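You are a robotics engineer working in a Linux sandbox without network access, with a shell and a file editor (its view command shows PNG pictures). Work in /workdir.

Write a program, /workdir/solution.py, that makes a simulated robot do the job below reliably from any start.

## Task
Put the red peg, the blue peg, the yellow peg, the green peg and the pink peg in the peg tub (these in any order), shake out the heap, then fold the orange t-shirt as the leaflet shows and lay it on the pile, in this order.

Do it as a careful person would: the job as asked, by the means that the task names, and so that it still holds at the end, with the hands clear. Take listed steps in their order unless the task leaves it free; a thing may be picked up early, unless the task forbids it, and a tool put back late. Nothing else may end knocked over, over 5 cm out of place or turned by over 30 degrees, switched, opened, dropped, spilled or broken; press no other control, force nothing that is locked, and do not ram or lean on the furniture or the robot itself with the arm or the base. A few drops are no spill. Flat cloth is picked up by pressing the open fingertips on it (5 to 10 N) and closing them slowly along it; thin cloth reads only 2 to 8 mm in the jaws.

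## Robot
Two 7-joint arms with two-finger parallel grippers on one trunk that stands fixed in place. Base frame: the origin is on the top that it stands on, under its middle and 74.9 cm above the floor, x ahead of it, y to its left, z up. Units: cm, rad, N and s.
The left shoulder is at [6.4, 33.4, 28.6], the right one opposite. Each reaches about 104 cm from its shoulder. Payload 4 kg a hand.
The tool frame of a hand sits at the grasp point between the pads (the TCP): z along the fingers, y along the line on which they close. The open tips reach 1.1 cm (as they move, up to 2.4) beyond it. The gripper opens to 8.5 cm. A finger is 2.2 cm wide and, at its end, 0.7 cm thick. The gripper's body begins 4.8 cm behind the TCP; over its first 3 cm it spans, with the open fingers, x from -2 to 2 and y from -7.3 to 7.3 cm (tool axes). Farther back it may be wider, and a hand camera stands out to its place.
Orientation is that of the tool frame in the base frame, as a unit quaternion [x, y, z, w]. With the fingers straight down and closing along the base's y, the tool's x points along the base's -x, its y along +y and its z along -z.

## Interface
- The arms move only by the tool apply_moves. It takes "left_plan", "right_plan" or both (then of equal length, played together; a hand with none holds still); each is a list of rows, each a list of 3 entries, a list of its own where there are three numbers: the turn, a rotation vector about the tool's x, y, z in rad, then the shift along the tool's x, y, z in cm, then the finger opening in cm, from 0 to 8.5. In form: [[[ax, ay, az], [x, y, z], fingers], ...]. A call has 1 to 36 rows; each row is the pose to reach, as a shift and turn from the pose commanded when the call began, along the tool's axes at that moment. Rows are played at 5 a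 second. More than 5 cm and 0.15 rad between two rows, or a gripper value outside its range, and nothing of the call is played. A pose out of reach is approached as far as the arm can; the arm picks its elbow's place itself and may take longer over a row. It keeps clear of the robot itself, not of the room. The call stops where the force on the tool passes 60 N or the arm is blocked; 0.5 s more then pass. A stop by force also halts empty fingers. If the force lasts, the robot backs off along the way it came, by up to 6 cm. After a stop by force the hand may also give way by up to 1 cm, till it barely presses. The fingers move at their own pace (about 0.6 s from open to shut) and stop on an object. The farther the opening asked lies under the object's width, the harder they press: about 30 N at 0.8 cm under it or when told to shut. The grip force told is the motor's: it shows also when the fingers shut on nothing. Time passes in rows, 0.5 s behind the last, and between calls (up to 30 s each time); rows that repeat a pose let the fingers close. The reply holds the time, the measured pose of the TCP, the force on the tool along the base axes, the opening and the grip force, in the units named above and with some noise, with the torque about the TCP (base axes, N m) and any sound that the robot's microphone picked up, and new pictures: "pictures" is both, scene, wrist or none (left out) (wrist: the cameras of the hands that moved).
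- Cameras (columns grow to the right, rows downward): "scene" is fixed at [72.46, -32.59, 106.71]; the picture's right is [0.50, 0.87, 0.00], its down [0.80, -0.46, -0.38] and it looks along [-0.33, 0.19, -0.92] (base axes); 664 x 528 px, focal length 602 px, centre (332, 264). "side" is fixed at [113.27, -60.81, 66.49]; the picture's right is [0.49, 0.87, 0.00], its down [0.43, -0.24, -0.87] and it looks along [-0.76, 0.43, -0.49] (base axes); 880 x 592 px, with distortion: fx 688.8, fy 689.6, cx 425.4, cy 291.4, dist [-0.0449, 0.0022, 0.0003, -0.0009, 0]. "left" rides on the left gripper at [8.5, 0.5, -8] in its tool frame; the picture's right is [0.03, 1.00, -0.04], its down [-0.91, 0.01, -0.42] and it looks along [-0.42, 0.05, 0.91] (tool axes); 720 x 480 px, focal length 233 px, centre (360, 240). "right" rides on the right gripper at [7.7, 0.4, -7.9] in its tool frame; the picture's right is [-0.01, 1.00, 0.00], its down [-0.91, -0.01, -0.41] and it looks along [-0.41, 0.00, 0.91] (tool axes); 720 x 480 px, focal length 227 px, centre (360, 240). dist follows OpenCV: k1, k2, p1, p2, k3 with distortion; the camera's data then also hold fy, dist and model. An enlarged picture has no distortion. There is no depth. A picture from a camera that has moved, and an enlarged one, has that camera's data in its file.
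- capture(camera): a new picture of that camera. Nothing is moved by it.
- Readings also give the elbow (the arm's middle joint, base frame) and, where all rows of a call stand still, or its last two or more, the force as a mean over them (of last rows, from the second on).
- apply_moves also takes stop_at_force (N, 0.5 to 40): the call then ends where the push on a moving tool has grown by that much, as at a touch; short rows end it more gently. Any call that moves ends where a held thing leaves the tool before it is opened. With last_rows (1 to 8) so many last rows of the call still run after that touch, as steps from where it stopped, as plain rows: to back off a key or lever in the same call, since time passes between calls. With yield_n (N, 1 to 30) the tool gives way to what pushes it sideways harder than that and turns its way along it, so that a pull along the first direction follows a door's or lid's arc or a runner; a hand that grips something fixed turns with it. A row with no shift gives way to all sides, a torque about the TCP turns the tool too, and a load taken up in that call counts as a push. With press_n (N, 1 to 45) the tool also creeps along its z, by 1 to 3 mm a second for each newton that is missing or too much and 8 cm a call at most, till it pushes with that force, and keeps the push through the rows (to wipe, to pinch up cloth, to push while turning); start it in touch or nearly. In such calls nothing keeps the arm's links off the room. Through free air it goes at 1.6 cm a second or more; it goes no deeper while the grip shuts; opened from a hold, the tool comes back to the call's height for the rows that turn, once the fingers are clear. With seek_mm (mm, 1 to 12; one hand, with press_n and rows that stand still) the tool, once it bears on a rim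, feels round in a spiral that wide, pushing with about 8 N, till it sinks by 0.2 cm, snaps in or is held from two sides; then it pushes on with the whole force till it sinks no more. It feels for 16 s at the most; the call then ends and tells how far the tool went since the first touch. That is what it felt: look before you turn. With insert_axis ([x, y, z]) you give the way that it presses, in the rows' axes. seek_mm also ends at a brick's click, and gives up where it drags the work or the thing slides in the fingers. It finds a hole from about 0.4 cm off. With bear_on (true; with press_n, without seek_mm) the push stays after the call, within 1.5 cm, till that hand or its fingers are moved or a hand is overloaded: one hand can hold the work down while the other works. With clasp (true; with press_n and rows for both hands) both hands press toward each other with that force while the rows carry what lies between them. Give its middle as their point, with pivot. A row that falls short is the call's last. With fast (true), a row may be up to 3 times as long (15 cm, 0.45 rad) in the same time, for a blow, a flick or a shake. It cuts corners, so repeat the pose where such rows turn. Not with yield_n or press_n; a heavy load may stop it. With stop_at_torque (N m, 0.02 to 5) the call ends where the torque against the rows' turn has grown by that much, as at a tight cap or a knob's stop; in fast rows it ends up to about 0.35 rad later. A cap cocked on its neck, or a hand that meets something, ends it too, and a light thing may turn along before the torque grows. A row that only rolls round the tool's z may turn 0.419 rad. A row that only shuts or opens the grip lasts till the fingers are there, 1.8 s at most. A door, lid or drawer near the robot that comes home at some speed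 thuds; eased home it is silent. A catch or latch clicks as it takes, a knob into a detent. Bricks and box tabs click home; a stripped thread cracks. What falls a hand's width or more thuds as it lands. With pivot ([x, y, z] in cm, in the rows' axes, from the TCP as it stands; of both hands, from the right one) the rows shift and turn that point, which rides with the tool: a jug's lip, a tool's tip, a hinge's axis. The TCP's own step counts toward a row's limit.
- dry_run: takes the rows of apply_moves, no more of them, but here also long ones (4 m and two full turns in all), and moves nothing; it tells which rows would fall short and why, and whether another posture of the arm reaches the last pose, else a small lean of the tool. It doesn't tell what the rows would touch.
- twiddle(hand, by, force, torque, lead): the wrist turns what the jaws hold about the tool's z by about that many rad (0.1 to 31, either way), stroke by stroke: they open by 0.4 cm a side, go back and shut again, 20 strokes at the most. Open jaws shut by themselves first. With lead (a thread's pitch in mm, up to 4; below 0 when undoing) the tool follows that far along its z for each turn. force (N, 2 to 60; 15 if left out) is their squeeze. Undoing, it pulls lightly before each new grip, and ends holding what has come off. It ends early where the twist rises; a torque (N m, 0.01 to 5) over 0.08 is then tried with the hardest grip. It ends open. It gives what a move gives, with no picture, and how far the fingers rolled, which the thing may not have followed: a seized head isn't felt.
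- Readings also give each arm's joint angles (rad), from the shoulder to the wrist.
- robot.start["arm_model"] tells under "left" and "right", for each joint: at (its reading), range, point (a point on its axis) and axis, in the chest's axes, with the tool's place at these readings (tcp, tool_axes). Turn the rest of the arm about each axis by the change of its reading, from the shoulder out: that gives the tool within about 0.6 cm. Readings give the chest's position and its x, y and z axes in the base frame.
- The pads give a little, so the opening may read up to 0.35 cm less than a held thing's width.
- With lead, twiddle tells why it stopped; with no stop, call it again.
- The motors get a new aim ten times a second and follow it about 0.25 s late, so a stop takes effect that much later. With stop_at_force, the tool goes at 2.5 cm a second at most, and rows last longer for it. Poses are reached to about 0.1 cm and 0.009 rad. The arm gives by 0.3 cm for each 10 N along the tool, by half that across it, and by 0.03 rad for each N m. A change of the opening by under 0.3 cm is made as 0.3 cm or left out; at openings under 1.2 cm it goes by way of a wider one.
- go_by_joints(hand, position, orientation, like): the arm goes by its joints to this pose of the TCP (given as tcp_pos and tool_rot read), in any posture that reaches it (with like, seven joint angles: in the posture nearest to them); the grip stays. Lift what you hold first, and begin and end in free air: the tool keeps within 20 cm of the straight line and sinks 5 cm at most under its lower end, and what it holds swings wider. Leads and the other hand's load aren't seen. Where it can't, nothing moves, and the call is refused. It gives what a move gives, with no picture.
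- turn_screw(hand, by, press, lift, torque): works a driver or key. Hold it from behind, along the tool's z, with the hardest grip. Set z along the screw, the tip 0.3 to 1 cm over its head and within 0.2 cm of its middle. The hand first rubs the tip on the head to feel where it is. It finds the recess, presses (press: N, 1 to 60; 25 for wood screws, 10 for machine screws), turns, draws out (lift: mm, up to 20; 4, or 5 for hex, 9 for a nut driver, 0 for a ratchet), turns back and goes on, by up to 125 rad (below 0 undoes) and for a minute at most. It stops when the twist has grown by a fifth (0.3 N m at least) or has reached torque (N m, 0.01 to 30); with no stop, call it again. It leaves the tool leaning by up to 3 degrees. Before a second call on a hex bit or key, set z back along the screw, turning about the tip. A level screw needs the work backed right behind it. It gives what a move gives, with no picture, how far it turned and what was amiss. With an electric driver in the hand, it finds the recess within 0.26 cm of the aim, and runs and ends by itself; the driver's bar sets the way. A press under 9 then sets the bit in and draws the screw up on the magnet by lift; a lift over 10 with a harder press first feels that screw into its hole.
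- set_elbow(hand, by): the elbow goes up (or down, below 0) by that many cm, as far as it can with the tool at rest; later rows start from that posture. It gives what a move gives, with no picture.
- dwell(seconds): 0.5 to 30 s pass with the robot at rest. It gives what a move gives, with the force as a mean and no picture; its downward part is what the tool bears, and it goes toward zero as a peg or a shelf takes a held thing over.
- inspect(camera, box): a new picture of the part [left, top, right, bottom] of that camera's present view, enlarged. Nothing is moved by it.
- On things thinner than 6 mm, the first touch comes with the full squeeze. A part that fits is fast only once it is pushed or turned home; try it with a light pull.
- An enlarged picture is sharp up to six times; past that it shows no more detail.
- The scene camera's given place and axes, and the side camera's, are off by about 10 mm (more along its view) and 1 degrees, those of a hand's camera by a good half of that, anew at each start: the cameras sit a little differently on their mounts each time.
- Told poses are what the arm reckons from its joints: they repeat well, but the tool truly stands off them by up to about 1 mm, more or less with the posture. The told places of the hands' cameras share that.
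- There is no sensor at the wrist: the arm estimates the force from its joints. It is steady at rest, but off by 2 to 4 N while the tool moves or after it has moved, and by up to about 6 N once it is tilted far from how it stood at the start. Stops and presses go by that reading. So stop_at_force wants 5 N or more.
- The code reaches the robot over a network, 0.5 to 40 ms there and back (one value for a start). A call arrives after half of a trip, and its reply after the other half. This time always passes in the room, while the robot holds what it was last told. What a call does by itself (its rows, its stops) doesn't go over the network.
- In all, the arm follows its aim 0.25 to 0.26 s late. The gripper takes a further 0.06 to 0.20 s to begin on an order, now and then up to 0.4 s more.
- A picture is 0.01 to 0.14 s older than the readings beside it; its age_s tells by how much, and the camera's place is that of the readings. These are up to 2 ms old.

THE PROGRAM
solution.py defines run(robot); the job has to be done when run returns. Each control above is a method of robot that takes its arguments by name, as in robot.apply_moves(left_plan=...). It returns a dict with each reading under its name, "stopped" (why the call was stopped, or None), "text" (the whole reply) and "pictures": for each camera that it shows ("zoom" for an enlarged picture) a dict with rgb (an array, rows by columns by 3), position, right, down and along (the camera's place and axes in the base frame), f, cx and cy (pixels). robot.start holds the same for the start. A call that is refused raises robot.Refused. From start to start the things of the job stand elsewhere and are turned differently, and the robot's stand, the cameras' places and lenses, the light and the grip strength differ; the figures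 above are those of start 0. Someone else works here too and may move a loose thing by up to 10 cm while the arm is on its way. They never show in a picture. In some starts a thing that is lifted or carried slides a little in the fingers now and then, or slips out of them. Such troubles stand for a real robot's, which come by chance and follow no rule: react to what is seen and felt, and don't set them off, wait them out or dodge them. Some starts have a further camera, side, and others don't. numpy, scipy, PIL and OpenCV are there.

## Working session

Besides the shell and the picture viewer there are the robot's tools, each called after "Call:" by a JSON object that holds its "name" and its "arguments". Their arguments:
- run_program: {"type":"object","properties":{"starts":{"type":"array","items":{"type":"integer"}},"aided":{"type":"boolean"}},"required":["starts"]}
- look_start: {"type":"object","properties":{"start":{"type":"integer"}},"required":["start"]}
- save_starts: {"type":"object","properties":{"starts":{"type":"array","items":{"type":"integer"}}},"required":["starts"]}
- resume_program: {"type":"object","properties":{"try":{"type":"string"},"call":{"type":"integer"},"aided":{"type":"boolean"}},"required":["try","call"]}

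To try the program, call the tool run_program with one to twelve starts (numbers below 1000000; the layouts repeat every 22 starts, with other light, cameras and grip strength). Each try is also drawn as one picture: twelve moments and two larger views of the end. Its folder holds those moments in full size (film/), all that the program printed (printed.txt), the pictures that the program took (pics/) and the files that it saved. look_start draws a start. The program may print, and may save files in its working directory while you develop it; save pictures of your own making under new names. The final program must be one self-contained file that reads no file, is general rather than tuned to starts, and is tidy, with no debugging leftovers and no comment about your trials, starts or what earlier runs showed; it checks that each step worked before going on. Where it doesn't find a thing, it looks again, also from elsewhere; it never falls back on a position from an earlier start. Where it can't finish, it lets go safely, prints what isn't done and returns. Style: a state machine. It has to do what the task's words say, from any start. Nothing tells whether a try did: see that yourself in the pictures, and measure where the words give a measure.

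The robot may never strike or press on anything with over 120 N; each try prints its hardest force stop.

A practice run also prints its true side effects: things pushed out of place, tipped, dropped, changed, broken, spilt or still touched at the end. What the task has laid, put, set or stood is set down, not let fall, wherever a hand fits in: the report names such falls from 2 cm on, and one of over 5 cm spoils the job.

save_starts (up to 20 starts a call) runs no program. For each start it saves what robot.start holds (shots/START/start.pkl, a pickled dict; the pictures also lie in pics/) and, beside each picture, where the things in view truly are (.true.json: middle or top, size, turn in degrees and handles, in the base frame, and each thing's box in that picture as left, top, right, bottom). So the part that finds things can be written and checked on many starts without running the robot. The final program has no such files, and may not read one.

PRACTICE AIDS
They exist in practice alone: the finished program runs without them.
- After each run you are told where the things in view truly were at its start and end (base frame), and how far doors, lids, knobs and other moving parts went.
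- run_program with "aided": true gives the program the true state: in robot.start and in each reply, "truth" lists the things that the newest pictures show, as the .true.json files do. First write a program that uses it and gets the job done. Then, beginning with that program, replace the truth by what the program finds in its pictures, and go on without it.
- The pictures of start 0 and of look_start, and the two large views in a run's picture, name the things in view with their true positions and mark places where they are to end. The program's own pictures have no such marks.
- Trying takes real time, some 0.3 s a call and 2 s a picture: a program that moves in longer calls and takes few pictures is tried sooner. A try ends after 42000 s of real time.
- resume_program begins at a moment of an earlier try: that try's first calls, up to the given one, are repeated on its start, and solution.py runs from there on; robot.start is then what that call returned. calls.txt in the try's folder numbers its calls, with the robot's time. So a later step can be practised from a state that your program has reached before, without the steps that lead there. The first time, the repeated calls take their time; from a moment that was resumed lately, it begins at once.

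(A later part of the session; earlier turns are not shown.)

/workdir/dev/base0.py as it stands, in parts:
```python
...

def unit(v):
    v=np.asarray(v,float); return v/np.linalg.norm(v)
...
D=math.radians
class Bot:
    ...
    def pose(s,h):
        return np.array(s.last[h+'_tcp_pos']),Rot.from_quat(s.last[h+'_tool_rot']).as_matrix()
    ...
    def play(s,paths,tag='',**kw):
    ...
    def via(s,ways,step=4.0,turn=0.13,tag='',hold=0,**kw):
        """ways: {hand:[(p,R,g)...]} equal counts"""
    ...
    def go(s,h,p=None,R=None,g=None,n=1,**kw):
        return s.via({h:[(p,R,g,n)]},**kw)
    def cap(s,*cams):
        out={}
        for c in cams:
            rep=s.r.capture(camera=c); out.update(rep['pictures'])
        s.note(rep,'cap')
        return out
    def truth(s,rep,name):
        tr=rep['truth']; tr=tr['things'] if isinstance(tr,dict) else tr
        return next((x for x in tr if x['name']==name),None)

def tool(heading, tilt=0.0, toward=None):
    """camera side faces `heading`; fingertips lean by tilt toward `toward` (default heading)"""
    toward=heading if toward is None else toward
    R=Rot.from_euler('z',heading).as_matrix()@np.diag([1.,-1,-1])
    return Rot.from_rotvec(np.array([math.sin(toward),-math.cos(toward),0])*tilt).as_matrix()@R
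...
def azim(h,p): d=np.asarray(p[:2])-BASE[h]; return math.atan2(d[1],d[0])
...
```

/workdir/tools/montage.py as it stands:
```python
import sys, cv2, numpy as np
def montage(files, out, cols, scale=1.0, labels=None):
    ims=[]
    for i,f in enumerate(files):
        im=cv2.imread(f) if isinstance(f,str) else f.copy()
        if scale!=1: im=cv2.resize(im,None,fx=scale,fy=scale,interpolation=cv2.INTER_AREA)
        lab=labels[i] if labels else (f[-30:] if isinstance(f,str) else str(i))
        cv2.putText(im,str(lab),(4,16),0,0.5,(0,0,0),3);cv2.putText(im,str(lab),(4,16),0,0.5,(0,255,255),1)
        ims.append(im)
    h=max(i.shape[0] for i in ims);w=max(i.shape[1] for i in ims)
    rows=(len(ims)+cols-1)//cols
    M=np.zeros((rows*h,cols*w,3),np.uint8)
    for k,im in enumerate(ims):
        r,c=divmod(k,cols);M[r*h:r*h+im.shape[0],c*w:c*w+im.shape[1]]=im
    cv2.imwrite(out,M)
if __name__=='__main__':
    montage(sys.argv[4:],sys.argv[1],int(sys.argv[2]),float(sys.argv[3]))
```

```bash
cd /workdir; for s in 0 3 9 13; do ls -l --time-style=full-iso runs/004_start$s/{solution.py,printed.txt,film.png} | cut -c30-; done; grep '^\[' runs/004_start0/printed.txt | cut -c1-170;  grep '^\[' runs/004_start13/printed.txt | cut -c1-170; python3 tools/montage.py view/a.png 4 0.55 $(ls runs/004_start0/pics/*side.png | tail -n +2) $(ls runs/004_start3/pics/*side.png | tail -n +2);  python3 tools/montage.py view/b.png 4 0.65 $(ls runs/004_start0/pics/*{left,right,scene}.png | grep -v 000_ | sort) $(ls runs/004_start{9,13}/pics/019*.png)
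```

```text
367 1970-01-01 00:00:00.000000000 +0000 runs/004_start0/film.png
341 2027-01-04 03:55:30.418320380 +0000 runs/004_start0/printed.txt
353 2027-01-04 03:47:47.115839856 +0000 runs/004_start0/solution.py
159 1970-01-01 00:00:00.000000000 +0000 runs/004_start3/film.png
349 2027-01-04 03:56:42.650323427 +0000 runs/004_start3/printed.txt
353 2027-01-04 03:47:46.014300792 +0000 runs/004_start3/solution.py
240 1970-01-01 00:00:00.000000000 +0000 runs/004_start9/film.png
392 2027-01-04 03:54:16.026317242 +0000 runs/004_start9/printed.txt
353 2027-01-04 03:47:46.538176703 +0000 runs/004_start9/solution.py
080 1970-01-01 00:00:00.000000000 +0000 runs/004_start13/film.png
308 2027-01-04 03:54:43.694318409 +0000 runs/004_start13/printed.txt
353 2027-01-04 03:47:46.901870973 +0000 runs/004_start13/solution.py
[   5.6] t=7.3 joints stop=None L=[37.99, 24.99, 45.01] o=8.51 F=[-0.6, 1.1, 0.2] R=[41.25, -55.43, 27.39] o=8.51 F=[0.1, 0.1, 0.0]
[0.117, -0.204, -0.091, 1.635, -0.028, 1.365, 0.033]
[  12.2] t=15.0 joints stop=None L=[37.99, 24.98, 45.01] o=8.51 F=[-0.6, 1.2, 0.4] R=[49.99, -20.06, 29.97] o=8.51 F=[0.4, -1.0, 1.9]
[0.264, 0.374, -0.028, 1.417, 0.01, 1.356, -0.01]
[  13.9] t=16.7  stop=None L=[37.99, 24.98, 45.02] o=8.51 F=[-0.5, 1.8, 0.6] R=[58.77, -9.74, 14.09] o=5.05 F=[0.6, -2.1, 0.9]
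[  14.4] t=16.7 cap stop=None L=[37.99, 24.98, 45.02] o=8.51 F=[-0.5, 1.8, 0.6] R=[58.77, -9.74, 14.09] o=5.05 F=[0.6, -2.1, 0.9]
[  23.7] t=17.8  stop=None L=[37.99, 24.98, 45.02] o=8.51 F=[-0.4, 1.6, 0.6] R=[58.68, -9.93, 2.69] o=5.05 F=[-1.7, 0.4, 2.2]
[  43.4] t=18.9 touch stop=stopped in row 1 (right hand): the force on the tool changed by as much as was asked; the commanded pose now lies on the row's line, as far alo
[  44.7] t=18.9 cap stop=None L=[37.99, 24.98, 45.01] o=8.51 F=[-0.4, 1.7, 0.7] R=[58.72, -9.9, 2.36] o=5.05 F=[-0.3, 1.3, 3.5]
[  85.8] t=21.0 pinch stop=None L=[37.99, 24.98, 45.01] o=8.51 F=[-0.4, 1.8, 0.7] R=[58.71, -9.84, 2.11] o=0.34 F=[1.0, 0.8, 5.9]
[ 120.0] t=23.2 lift stop=None L=[37.99, 24.97, 45.01] o=8.51 F=[-0.4, 1.7, 0.7] R=[48.02, -10.17, 71.85] o=0.3 F=[-0.3, 0.0, -0.2]
[ 121.2] t=23.2 cap stop=None L=[37.99, 24.97, 45.01] o=8.51 F=[-0.4, 1.7, 0.7] R=[48.02, -10.17, 71.85] o=0.3 F=[-0.3, 0.0, -0.2]
[ 175.7] t=26.6 shake stop=None L=[37.99, 24.98, 45.01] o=8.51 F=[-0.4, 1.6, 0.6] R=[48.04, -10.0, 72.02] o=0.3 F=[2.3, 1.6, 0.4]
[ 178.8] t=26.6 cap stop=None L=[37.99, 24.98, 45.01] o=8.51 F=[-0.4, 1.6, 0.6] R=[48.04, -10.0, 72.02] o=0.3 F=[2.3, 1.6, 0.4]
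[ 207.0] t=28.1 pre stop=None L=[41.85, 4.96, 47.17] o=8.51 F=[-0.3, 0.9, 0.7] R=[48.05, -10.02, 71.93] o=0.3 F=[2.3, 1.3, 0.8]
[ 239.4] t=30.9 in stop=None L=[51.0, -2.32, 33.19] o=8.51 F=[-1.6, 1.6, 0.3] R=[48.05, -10.03, 71.93] o=0.3 F=[1.9, 1.2, 0.8]
[ 280.1] t=33.4 shut stop=None L=[51.0, -2.33, 33.15] o=0.15 F=[-0.7, 0.5, 1.1] R=[48.05, -10.03, 71.94] o=0.3 F=[1.8, 1.2, 0.8]
[ 281.5] t=33.4 cap stop=None L=[51.0, -2.33, 33.15] o=0.15 F=[-0.7, 0.5, 1.1] R=[48.05, -10.03, 71.94] o=0.3 F=[1.8, 1.2, 0.8]
[ 304.5] t=34.7 open stop=None L=[51.04, -2.33, 33.14] o=0.15 F=[0.3, 1.3, 0.6] R=[48.04, -10.03, 71.96] o=6.0 F=[1.9, 1.2, 1.3]
[ 346.7] t=37.8 swap stop=None L=[47.95, -10.01, 72.0] o=0.15 F=[-0.8, 1.9, -0.8] R=[42.02, -39.98, 45.07] o=6.0 F=[1.1, -0.5, 1.4]
[ 348.1] t=37.8 cap stop=None L=[47.95, -10.01, 72.0] o=0.15 F=[-0.8, 1.9, -0.8] R=[42.02, -39.98, 45.07] o=6.0 F=[1.1, -0.5, 1.4]
[ 375.9] t=39.7 pre stop=None L=[47.94, -10.03, 71.99] o=0.15 F=[-0.7, 1.5, 1.1] R=[45.55, -19.44, 41.73] o=8.51 F=[1.2, 0.3, 0.1]
[ 403.0] t=41.9 in stop=None L=[47.95, -10.02, 71.98] o=0.15 F=[1.0, 0.8, 1.9] R=[55.41, -18.16, 27.73] o=8.51 F=[-0.5, -0.6, 2.6]
[ 416.4] t=43.3 shut stop=None L=[47.95, -10.02, 71.99] o=0.15 F=[0.2, 0.6, 1.9] R=[55.41, -18.15, 27.74] o=0.0 F=[-0.3, -0.5, 2.5]
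[ 417.6] t=43.3 cap stop=None L=[47.95, -10.02, 71.99] o=0.15 F=[0.2, 0.6, 1.9] R=[55.41, -18.15, 27.74] o=0.0 F=[-0.3, -0.5, 2.5]
[ 460.3] t=47.7 spread stop=None L=[47.99, 11.92, 44.94] o=0.15 F=[1.4, -0.4, -0.2] R=[47.95, -37.81, 44.98] o=0.0 F=[1.0, -1.1, 1.7]
[ 462.7] t=47.7 cap stop=None L=[47.99, 11.92, 44.94] o=0.15 F=[1.4, -0.4, -0.2] R=[47.95, -37.81, 44.98] o=0.0 F=[1.0, -1.1, 1.7]
[   6.0] t=7.6 joints stop=None L=[38.02, 24.98, 45.0] o=8.52 F=[0.5, 0.2, 2.0] R=[43.32, -40.54, 30.78] o=8.52 F=[-0.1, 0.1, 0.1]
[0.223, -0.209, -0.016, 1.644, -0.002, 1.356, 0.003]
[  12.2] t=15.4 joints stop=None L=[38.02, 24.97, 44.99] o=8.52 F=[0.6, 0.2, 1.9] R=[50.03, -19.99, 30.01] o=8.52 F=[0.1, 0.0, 0.8]
[0.279, 0.37, -0.005, 1.421, 0.0, 1.351, 0.005]
[  14.4] t=18.1  stop=None L=[38.02, 24.97, 44.99] o=8.52 F=[0.5, 0.3, 1.9] R=[48.52, -4.59, 13.89] o=5.04 F=[0.3, 0.8, 0.4]
[  15.0] t=18.1 cap stop=None L=[38.02, 24.97, 44.99] o=8.52 F=[0.5, 0.3, 1.9] R=[48.52, -4.59, 13.89] o=5.04 F=[0.3, 0.8, 0.4]
[  26.4] t=19.3  stop=None L=[38.01, 24.97, 45.0] o=8.52 F=[0.5, 0.1, 1.8] R=[48.58, -4.73, 3.64] o=5.04 F=[-1.1, 0.2, 2.3]
[  50.4] t=20.5 touch stop=stopped in row 1 (right hand): the force on the tool changed by as much as was asked; the commanded pose now lies on the row's line, as far alo
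[  52.5] t=20.5 cap stop=None L=[38.02, 24.97, 44.99] o=8.52 F=[0.5, 0.2, 1.9] R=[48.74, -4.58, 3.35] o=5.04 F=[-0.5, -1.9, 5.2]
[ 107.4] t=23.1 pinch stop=None L=[38.01, 24.97, 44.99] o=8.52 F=[0.5, 0.4, 1.9] R=[48.75, -4.69, 3.47] o=0.4 F=[-1.6, -0.4, 6.7]
[ 179.1] t=26.4 lift stop=None L=[38.02, 24.97, 44.99] o=8.52 F=[0.5, 0.3, 1.9] R=[48.1, -9.47, 71.6] o=0.36 F=[-1.0, 4.3, 1.8]
[ 181.4] t=26.4 cap stop=None L=[38.02, 24.97, 44.99] o=8.52 F=[0.5, 0.3, 1.9] R=[48.1, -9.47, 71.6] o=0.36 F=[-1.0, 4.3, 1.8]
[ 248.0] t=30.6 shake stop=None L=[38.02, 24.97, 44.99] o=8.52 F=[0.2, 0.6, 2.0] R=[48.0, -9.99, 72.04] o=0.36 F=[0.5, 4.9, 1.1]
[ 250.8] t=30.6 cap stop=None L=[38.02, 24.97, 44.99] o=8.52 F=[0.2, 0.6, 2.0] R=[48.0, -9.99, 72.04] o=0.36 F=[0.5, 4.9, 1.1]
[ 388.1] t=38.2 drag stop=None L=[38.01, 24.97, 45.0] o=8.52 F=[1.8, -1.7, 0.6] R=[48.1, -34.22, 6.13] o=0.36 F=[0.4, 0.2, 1.0]
[ 403.2] t=39.5 open stop=None L=[38.02, 24.97, 44.99] o=8.52 F=[2.0, -1.5, 0.4] R=[48.14, -34.22, 6.14] o=6.0 F=[-0.9, -0.2, -0.2]
[ 413.6] t=40.9  stop=None L=[38.02, 24.96, 44.98] o=8.52 F=[1.0, -1.0, -1.4] R=[48.05, -14.95, 39.87] o=6.0 F=[-1.8, 0.5, 0.4]
[ 416.2] t=40.9 cap stop=None L=[38.02, 24.96, 44.98] o=8.52 F=[1.0, -1.0, -1.4] R=[48.05, -14.95, 39.87] o=6.0 F=[-1.8, 0.5, 0.4]ls: cannot access 'runs/004_start9/pics/019*.png': No such file or directory
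ls: cannot access 'runs/004_start13/pics/019*.png': No such file or directory
```

View /workdir/view/a.png

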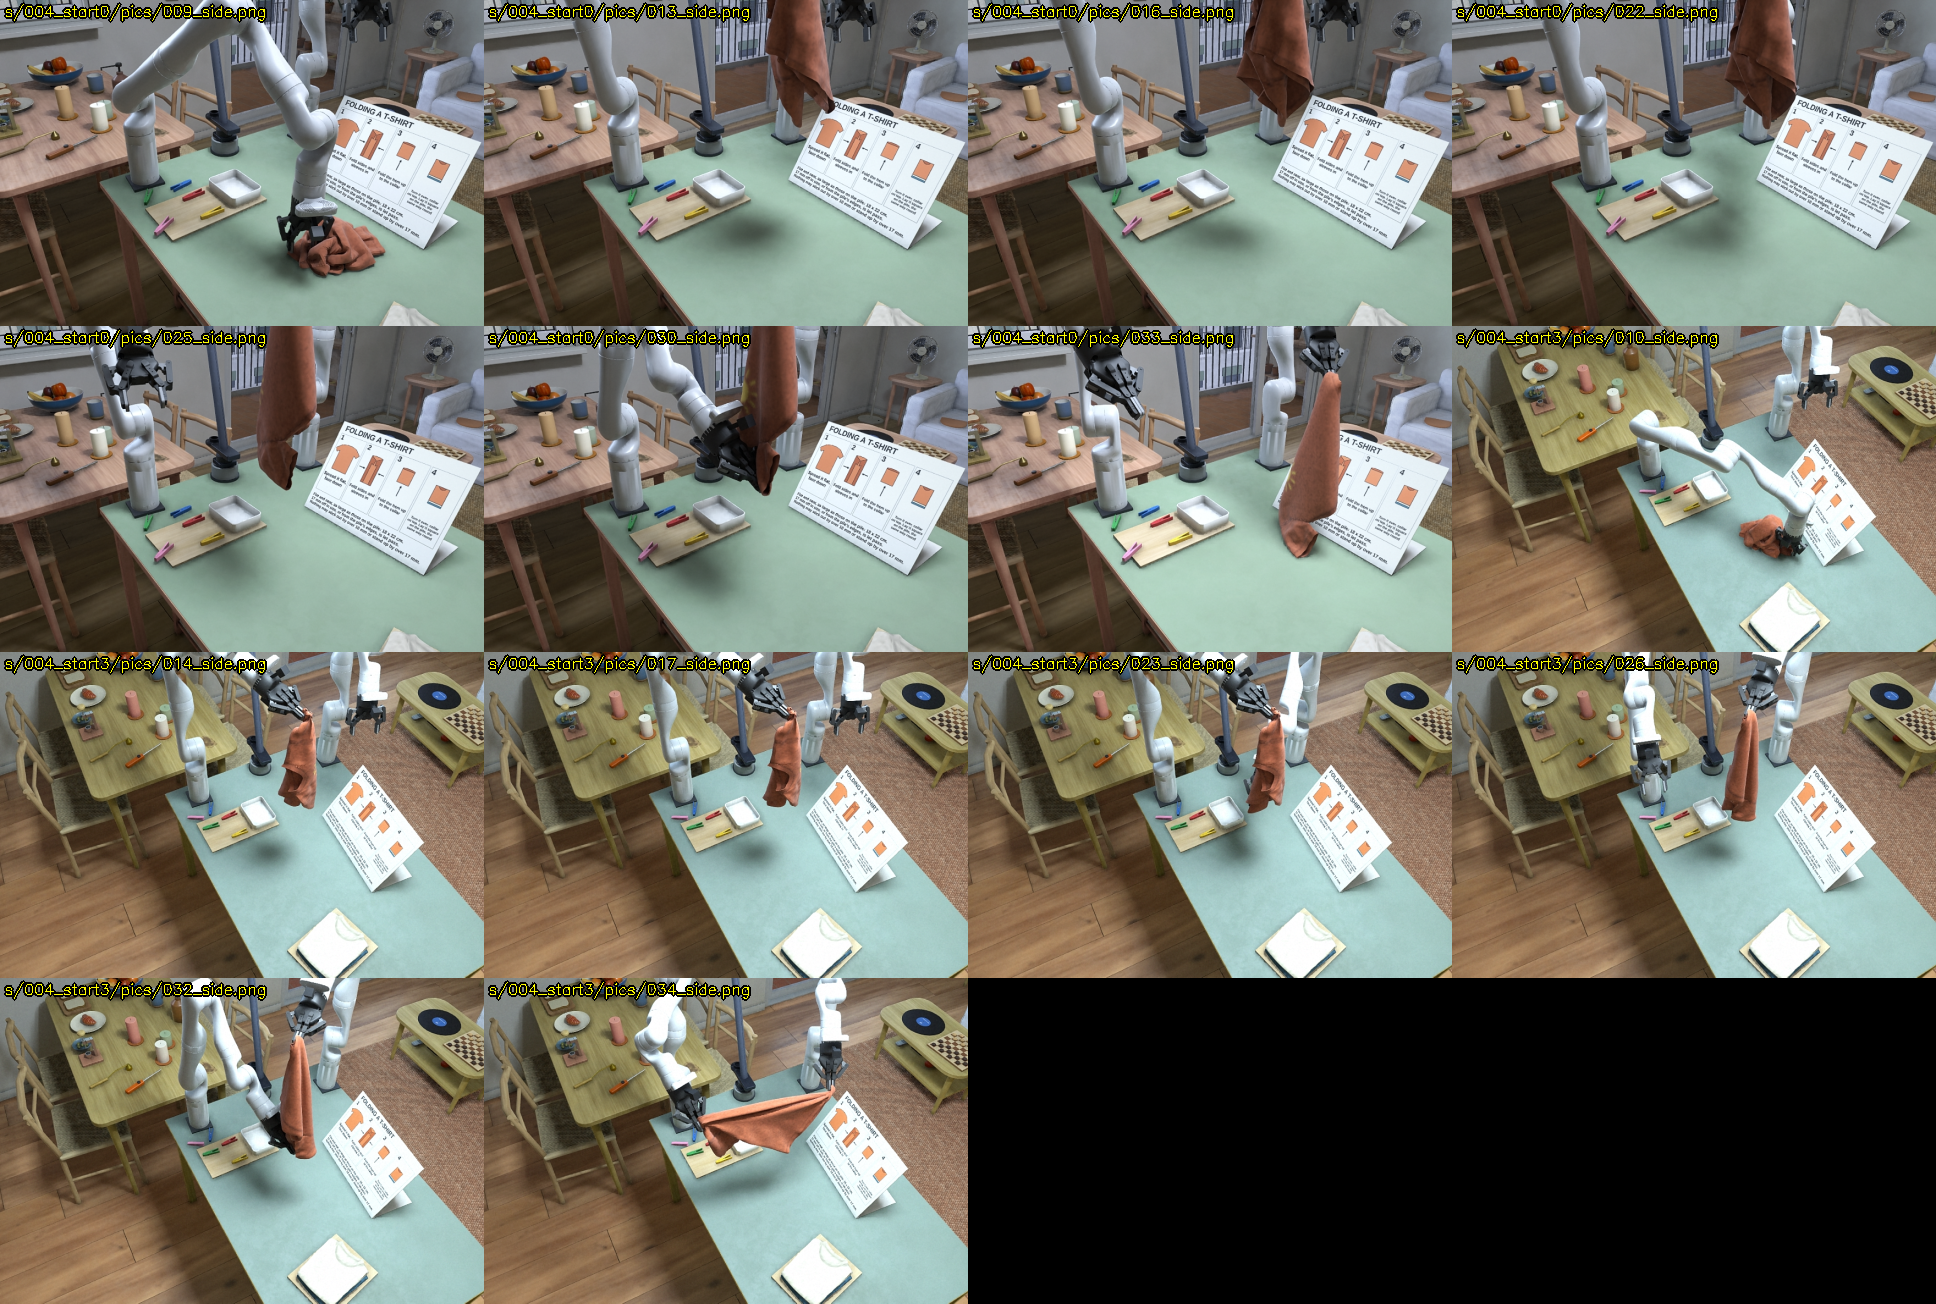

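View /workdir/view/b.png

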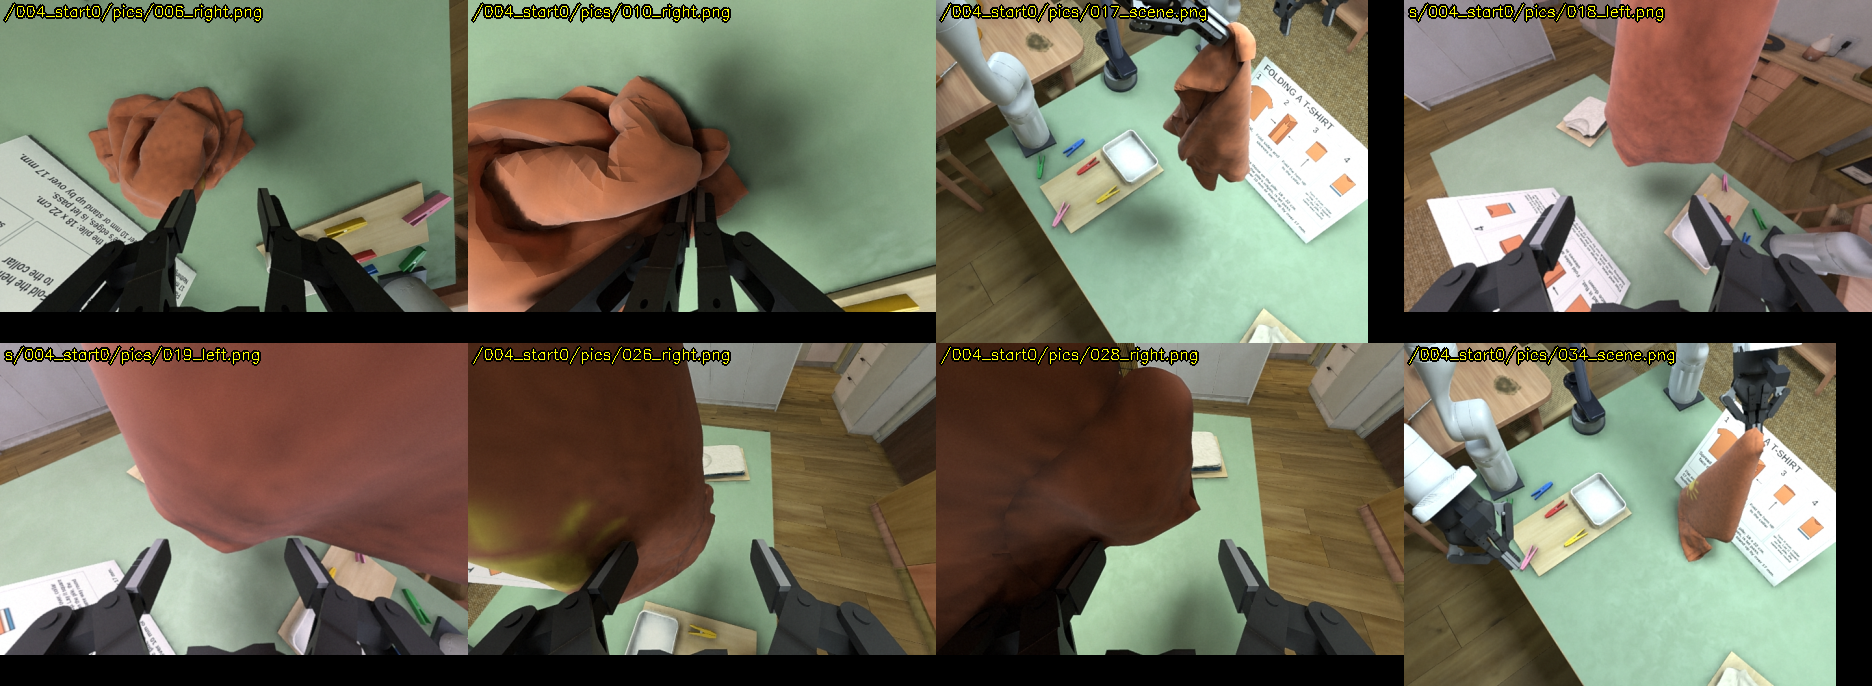

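```bash
cd /workdir; ls runs/004_start9/pics runs/004_start3/pics | grep png | tr '\n' ' '; python3 - <<'E'
import cv2,glob,sys
sys.path.insert(0,'tools'); from montage import montage
fs=[sorted(glob.glob('runs/004_start9/pics/*right.png'))[-1],sorted(glob.glob('runs/004_start13/pics/*right.png'))[-1]]
ims=[cv2.resize(cv2.imread(f)[100:400,180:540],None,fx=2.2,fy=2.2,interpolation=cv2.INTER_CUBIC) for f in fs]
ims+=[cv2.imread(sorted(glob.glob('runs/004_start3/pics/*scene.png'))[-1]), cv2.resize(cv2.imread('runs/004_start3/pics/034_side.png')[100:400,150:550],None,fx=2,fy=2,interpolation=cv2.INTER_CUBIC)]
montage(ims,'view/a.png',2)
E
```

```text
000_left.png 000_right.png 000_scene.png 000_side.png 006_right.png 010_side.png 011_right.png 014_side.png 017_side.png 018_scene.png 019_left.png 020_left.png 023_side.png 026_side.png 027_right.png 029_right.png 032_side.png 034_side.png 035_scene.png 000_left.png 000_right.png 000_scene.png 000_side.png 006_right.png 009_side.png 010_right.png 013_side.png 016_side.png 017_scene.png 022_side.png 023_scene.png 024_right.png 
```

View /workdir/view/a.png

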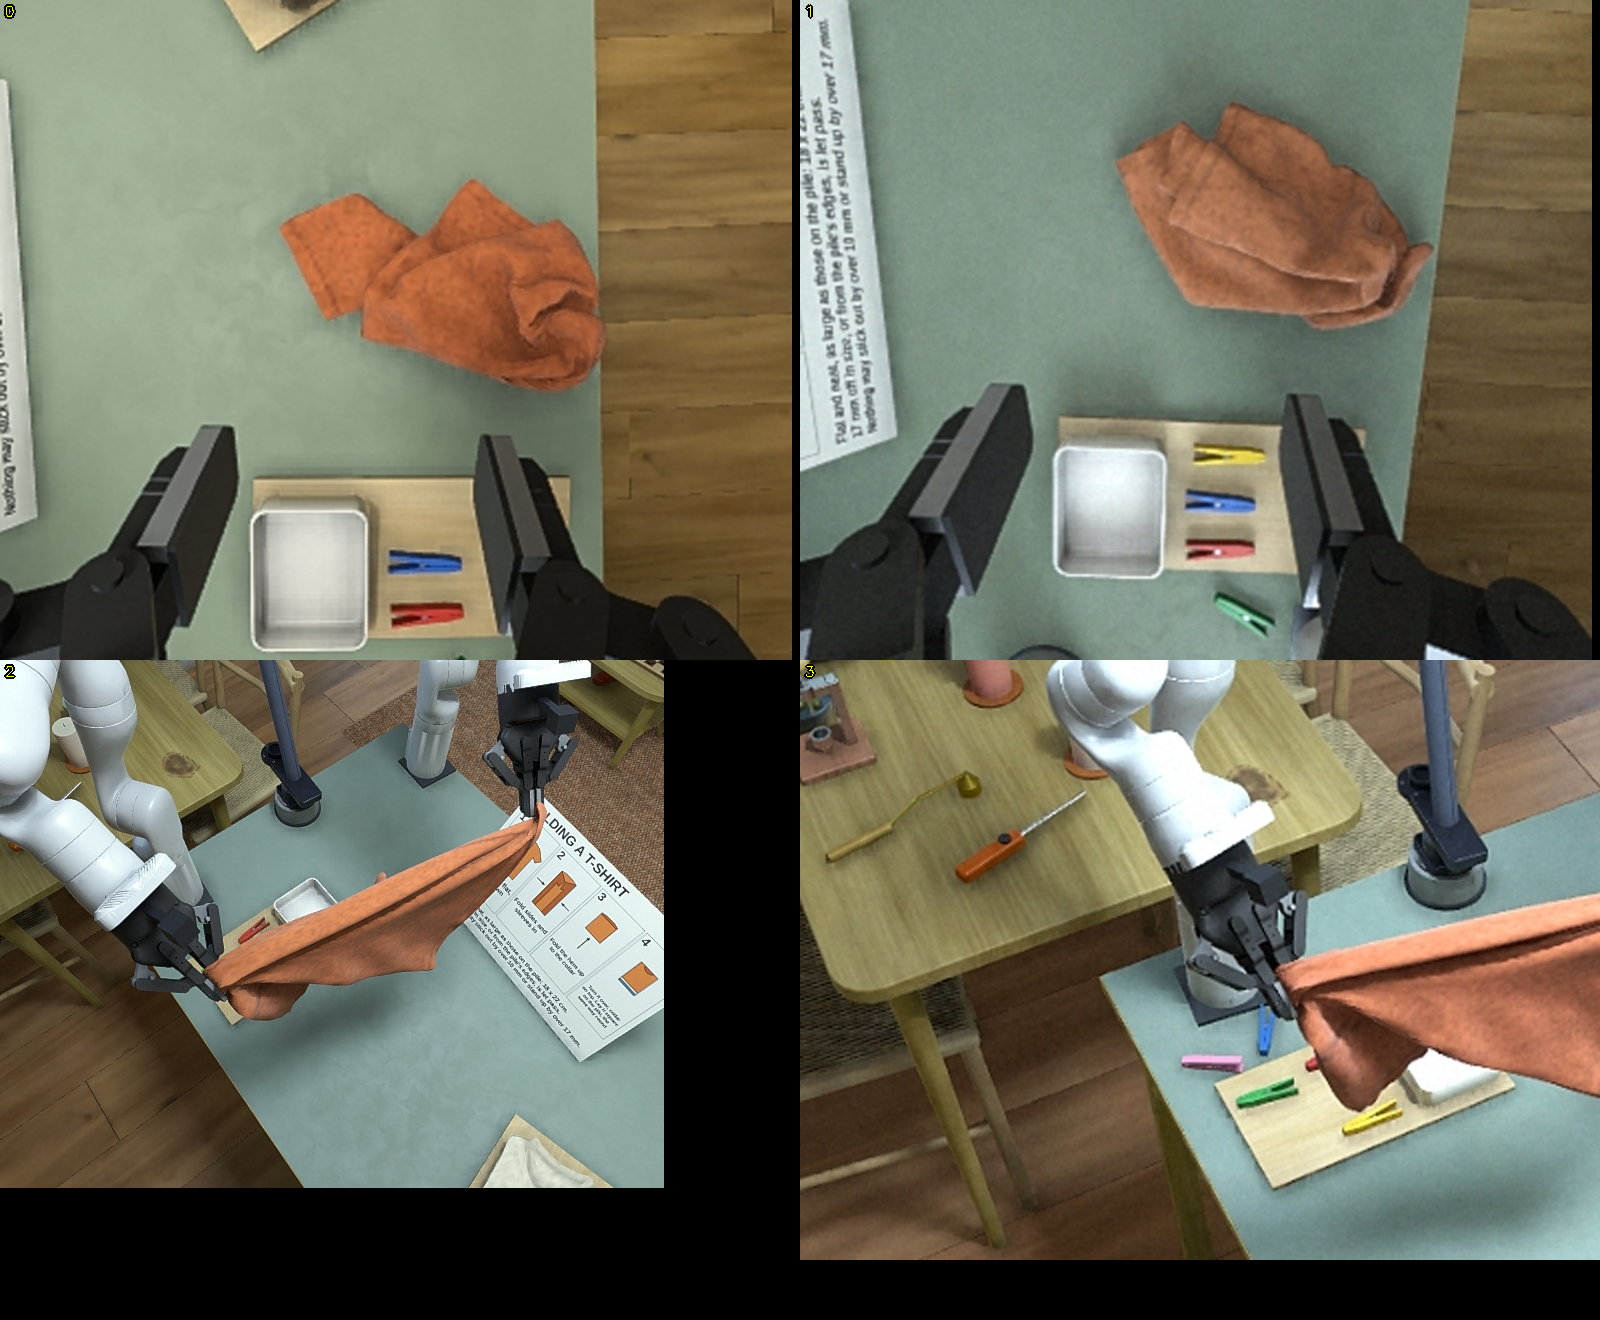

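```bash
cd /workdir; python3 - <<'E'
s=open('dev/base0.py').read()
s=s.replace('def unit(v):','_lf=open("log.txt","a")\ndef print(*a,**k):\n    _lf.write(" ".join(str(x) for x in a)+"\\n"); _lf.flush()\ndef unit(v):',1)
s+='''
def ext(w): return math.sqrt(5.715**2-(w/2-0.55)**2)-3.27
def near(a,ref,period=math.pi): return ref+(a-ref+period/2)%period-period/2
FAST=dict(step=9,turn=0.3,fast=True)
'''
open('dev/base0.py','w').write(s)
E
cat > dev/e3.py <<'E'
def run(robot):
    import os
    rid=int(os.path.basename(os.getcwd())[:3]); v=rid%2
    b=Bot(robot); table=-0.6
    def sh(): return b.truth(b.last,'orange t-shirt')
    b.via({'left':[([66,8,24],tool(D(-10),D(20)),None),([62,8,16],None,None),([48,8,4],tool(0),None)],
           'right':[([66,-38,24],tool(D(10),D(20)),None),([62,-38,16],None,None),([48,-38,4],tool(0),None)]},tag='lay')
    b.play({'right':[(*b.pose('right'),4.5)]},tag='open')
    b.go('right',[48,-20,35],tool(0,D(15)),**FAST); b.cap('right','scene')
    s=sh(); oc=np.array(s['own_corners']); p=oc[1][:2]; 
    u=unit(oc[0][:2]-p); n=np.array([-u[1],u[0]]); n*=np.sign(n@(np.array(s['centre'][:2])-p))
    g=p+1.2*u+[0.8,1.5][v]*n
    hd=near(math.atan2(u[1],u[0]),azim('right',g)); R=tool(hd)
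    b.via({'right':[([*g,8],R,None),([*g,table+ext(4.5)+0.1],R,None,3)]},hold=2,tag='press',pictures='wrist')
    b.play({'right':[(np.array([*g,table+2.4-0.1]),R,0)]},tag='pinch',pictures='wrist')
    b.via({'left':[([52,0,30],None,None),([55,-2,52],tool(D(0),D(30)),None)],'right':[([60,-20,30],None,None),([55,-27,52],tool(D(0),D(30)),None)]},tag='lift',**FAST)
    b.cap('side','scene')
    L,Rr=b.pose('left')[0],b.pose('right')[0]
    b.via({'left':[(L+[0,3,0],None,None)],'right':[(Rr-[0,3,0],None,None)]},step=1,stop_at_force=6,tag='stretch')
    b.cap('side')
    L,Rr=b.pose('left')[0],b.pose('right')[0]; w=(L[1]-Rr[1])/2-0.7; ym=-13
    def both(x,z,t): return {'left':([x,ym+w,z],tool(0,D(t)),None),'right':([x,ym-w,z],tool(0,D(t)),None)}
    ws=[both(78,44,45),both(77,34,40),both(40,4,0)]
    b.via({h:[x[h] for x in ws] for h in('left','right')},tag='lay')
    b.cap('side')
    b.play({h:[(*b.pose(h),4.5)] for h in('left','right')},tag='open')
    b.via({'left':[([38,ym+w,15],None,None),([35,20,45],None,None)],'right':[([38,ym-w,15],None,None),([45,-13,38],tool(0,D(15)),None)]},**FAST)
    b.cap('side','scene','right')
E
cat dev/base0.py dev/e3.py > solution.py
```

```text
(no output)
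```

Call:
{"name": "resume_program", "arguments": {"try": "004_start3", "call": 27, "aided": true}}

```text
start 3: the program crashed; ended at 66 s after 7 calls; force stops 0; side effects: wa tee is still touched; picture: runs/005_start3/film.png
truly, at the start (base frame, cm): red peg middle [23.1, -24.8, 0.9], turned 99.0 degrees; peg tub inside top [27.5, -12.9, 0.7], turned 5.0 degrees; blue peg middle [15.6, -30.9, 0.0], turned 156.0 degrees; yellow peg middle [33.9, -24.1, 0.9], turned 96.0 degrees; green peg middle [25.8, -34.3, 0.9], turned 89.0 degrees; pink peg middle [18.1, -38.7, 0.2], turned 62.0 degrees; orange t-shirt middle [59.0, -1.0, 2.6], its own corners (two of the hem, then the upper outer ends) [[59.5, -8.9, -0.4], [58.6, -1.7, -0.4], [68.8, 4.0, -0.5], [51.3, -6.5, -0.5]], the middle of its top edge [61.2, 7.4, -0.1], 21% lying open; folding leaflet middle [59.0, 23.3, 12.7], turned 0.0 degrees; peg tub middle [27.5, -12.9, 2.1], turned 5.0 degrees
truly, at the end (base frame, cm): red peg middle [23.1, -24.8, 0.9], turned 99.0 degrees; peg tub inside top [27.5, -12.9, 0.7], turned 5.0 degrees; blue peg middle [15.6, -30.9, 0.0], turned 156.0 degrees; yellow peg middle [33.9, -24.1, 0.9], turned 96.0 degrees; green peg middle [25.8, -34.3, 0.9], turned 89.0 degrees; pink peg middle [18.1, -38.7, 0.2], turned 62.0 degrees; orange t-shirt middle [52.7, -14.1, 0.4], its own corners (two of the hem, then the upper outer ends) [[50.1, 7.7, 0.8], [69.9, -4.4, -0.4], [57.8, -31.6, -0.5], [53.7, -14.5, -0.5]], the middle of its top edge [53.7, -28.0, 2.2], 52% lying open; folding leaflet middle [59.0, 23.3, 12.7], turned 0.0 degrees; peg tub middle [27.5, -12.9, 2.1], turned 5.0 degrees; peg board middle [28.4, -22.8, -0.1], turned 5.0 degrees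; folded cream t-shirt middle [93.9, -11.9, 3.4], turned 19.0 degrees; folded blue t-shirt middle [94.1, -11.7, 1.3], turned 17.0 degrees; pile board middle [94.4, -11.9, -0.1], turned 18.0 degrees
Traceback (most recent call last):
  File "solution.py", line 109, in run
    b.play({'right':[(np.array([*g,table+2.4-0.1]),R,0)]},tag='pinch',pictures='wrist')
    ~~~~~~^^^^^^^^^^^^^^^^^^^^^^^^^^^^^^^^^^^^^^^^^^^^^^^^^^^^^^^^^^^^^^^^^^^^^^^^^^^^^
  File "solution.py", line 46, in play
    rep=s.note(s.r.apply_moves(**plans,**k),tag)
               ~~~~~~~~~~~~~~~^^^^^^^^^^^^^
Refused: row 1 steps farther than a row can; nothing moved
```

Call:
{"name": "resume_program", "arguments": {"try": "004_start3", "call": 27, "aided": true}}

```text
start 3: the program crashed; ended at 66 s after 7 calls; force stops 0; side effects: wa tee is still touched; picture: runs/006_start3/film.png
truly, at the start (base frame, cm): red peg middle [23.1, -24.8, 0.9], turned 99.0 degrees; peg tub inside top [27.5, -12.9, 0.7], turned 5.0 degrees; blue peg middle [15.6, -30.9, 0.0], turned 156.0 degrees; yellow peg middle [33.9, -24.1, 0.9], turned 96.0 degrees; green peg middle [25.8, -34.3, 0.9], turned 89.0 degrees; pink peg middle [18.1, -38.7, 0.2], turned 62.0 degrees; orange t-shirt middle [59.0, -1.0, 2.6], its own corners (two of the hem, then the upper outer ends) [[59.5, -8.9, -0.4], [58.6, -1.7, -0.4], [68.8, 4.0, -0.5], [51.3, -6.5, -0.5]], the middle of its top edge [61.2, 7.4, -0.1], 21% lying open; folding leaflet middle [59.0, 23.3, 12.7], turned 0.0 degrees; peg tub middle [27.5, -12.9, 2.1], turned 5.0 degrees
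truly, at the end (base frame, cm): red peg middle [23.1, -24.8, 0.9], turned 99.0 degrees; peg tub inside top [27.5, -12.9, 0.7], turned 5.0 degrees; blue peg middle [15.6, -30.9, 0.0], turned 156.0 degrees; yellow peg middle [33.9, -24.1, 0.9], turned 96.0 degrees; green peg middle [25.8, -34.3, 0.9], turned 89.0 degrees; pink peg middle [18.1, -38.7, 0.2], turned 62.0 degrees; orange t-shirt middle [52.7, -14.1, 0.4], its own corners (two of the hem, then the upper outer ends) [[50.1, 7.7, 0.8], [69.9, -4.4, -0.4], [57.8, -31.6, -0.5], [53.7, -14.5, -0.5]], the middle of its top edge [53.7, -28.0, 2.2], 52% lying open; folding leaflet middle [59.0, 23.3, 12.7], turned 0.0 degrees; peg tub middle [27.5, -12.9, 2.1], turned 5.0 degrees; peg board middle [28.4, -22.8, -0.1], turned 5.0 degrees; folded cream t-shirt middle [93.9, -11.9, 3.4], turned 19.0 degrees; folded blue t-shirt middle [94.1, -11.7, 1.3], turned 17.0 degrees; pile board middle [94.4, -11.9, -0.1], turned 18.0 degrees
Traceback (most recent call last):
  File "solution.py", line 109, in run
    b.play({'right':[(np.array([*g,table+2.4-0.1]),R,0)]},tag='pinch',pictures='wrist')
    ~~~~~~^^^^^^^^^^^^^^^^^^^^^^^^^^^^^^^^^^^^^^^^^^^^^^^^^^^^^^^^^^^^^^^^^^^^^^^^^^^^^
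  File "solution.py", line 46, in play
    rep=s.note(s.r.apply_moves(**plans,**k),tag)
               ~~~~~~~~~~~~~~~^^^^^^^^^^^^^
Refused: row 1 steps farther than a row can; nothing moved
```

```bash
cd /workdir; for s in 5 6; do ls -l --time-style=full-iso runs/00${s}_start3/{solution.py,log.txt} | cut -c30-; done; cut -c1-500 runs/005_start3/log.txt; cat runs/005_start3/calls.txt | tail -9; ls runs/005_start3/pics;  python3 tools/montage.py view/a.png 2 1 $(ls runs/005_start3/pics/*.png | tail -3) runs/005_start3/film/11*
```

```text
 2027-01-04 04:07:39.574351134 +0000 runs/005_start3/log.txt
 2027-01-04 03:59:40.655407299 +0000 runs/005_start3/solution.py
 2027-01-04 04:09:55.294356859 +0000 runs/006_start3/log.txt
 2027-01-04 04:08:20.365106834 +0000 runs/006_start3/solution.py
[  40.2] t=60.0 lay stop=None L=[48.32, 8.42, 4.08] o=0.21 F=[1.4, -6.1, 2.8] R=[48.38, -37.97, 4.22] o=0.47 F=[0.3, 5.7, -0.9]
       {'centre': [53.8, -18.3, 1.5], 'top_z': 6.5, 'own_corners': [[50.5, 7.5, 1.7], [68.4, -6.0, -0.4], [59.4, -34.1, -0.5], [53.7, -18.0, -0.5]], 'lies_open': 0.48, 'neck': [47.9, -38.1, 5.7]}
[  54.1] t=61.6 open stop=None L=[48.27, 8.65, 3.95] o=0.21 F=[0.4, 0.2, 2.3] R=[48.36, -37.95, 4.22] o=4.47 F=[0.3, 0.9, 0.3]
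       {'centre': [52.7, -14.1, 0.4], 'top_z': 4.3, 'own_corners': [[50.1, 7.7, 0.8], [69.9, -4.4, -0.4], [57.8, -31.6, -0.5], [53.7, -14.5, -0.5]], 'lies_open': 0.52, 'neck': [53.7, -28.0, 2.2]}
[  71.0] t=63.7  stop=None L=[48.27, 8.64, 3.94] o=0.21 F=[0.1, 0.1, 2.1] R=[48.01, -20.04, 34.81] o=4.47 F=[0.2, 0.3, 0.4]
       {'centre': [52.7, -14.1, 0.4], 'top_z': 4.3, 'own_corners': [[50.1, 7.7, 0.8], [69.9, -4.4, -0.4], [57.8, -31.6, -0.5], [53.7, -14.5, -0.5]], 'lies_open': 0.52, 'neck': [53.7, -28.0, 2.2]}
[  72.7] t=63.7 cap stop=None L=[48.27, 8.64, 3.94] o=0.21 F=[0.1, 0.1, 2.1] R=[48.01, -20.04, 34.81] o=4.47 F=[0.2, 0.3, 0.4]
       {'centre': [52.7, -14.1, 0.4], 'top_z': 4.3, 'own_corners': [[50.1, 7.7, 0.8], [69.9, -4.4, -0.4], [57.8, -31.6, -0.5], [53.7, -14.5, -0.5]], 'lies_open': 0.52, 'neck': [53.7, -28.0, 2.2]}
[  90.2] t=66.1 press stop=None L=[48.28, 8.64, 3.96] o=0.21 F=[0.1, -0.3, 2.0] R=[59.64, -11.48, 19.22] o=4.47 F=[-0.4, 0.6, 0.5]
       {'centre': [52.7, -14.1, 0.4], 'top_z': 4.3, 'own_corners': [[50.1, 7.7, 0.8], [69.9, -4.4, -0.4], [57.8, -31.6, -0.5], [53.7, -14.5, -0.5]], 'lies_open': 0.52, 'neck': [53.7, -28.0, 2.2]}
25 56.2 s apply_moves
26 56.2 s capture
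27 56.3 s capture
28 60.0 s apply_moves
29 61.6 s apply_moves
30 63.7 s apply_moves
31 63.7 s capture
32 63.8 s capture
33 66.1 s apply_moves
036_scene.json
036_scene.png
041_right.json
041_right.png
042_scene.json
042_scene.png
043_right.json
043_right.png
```

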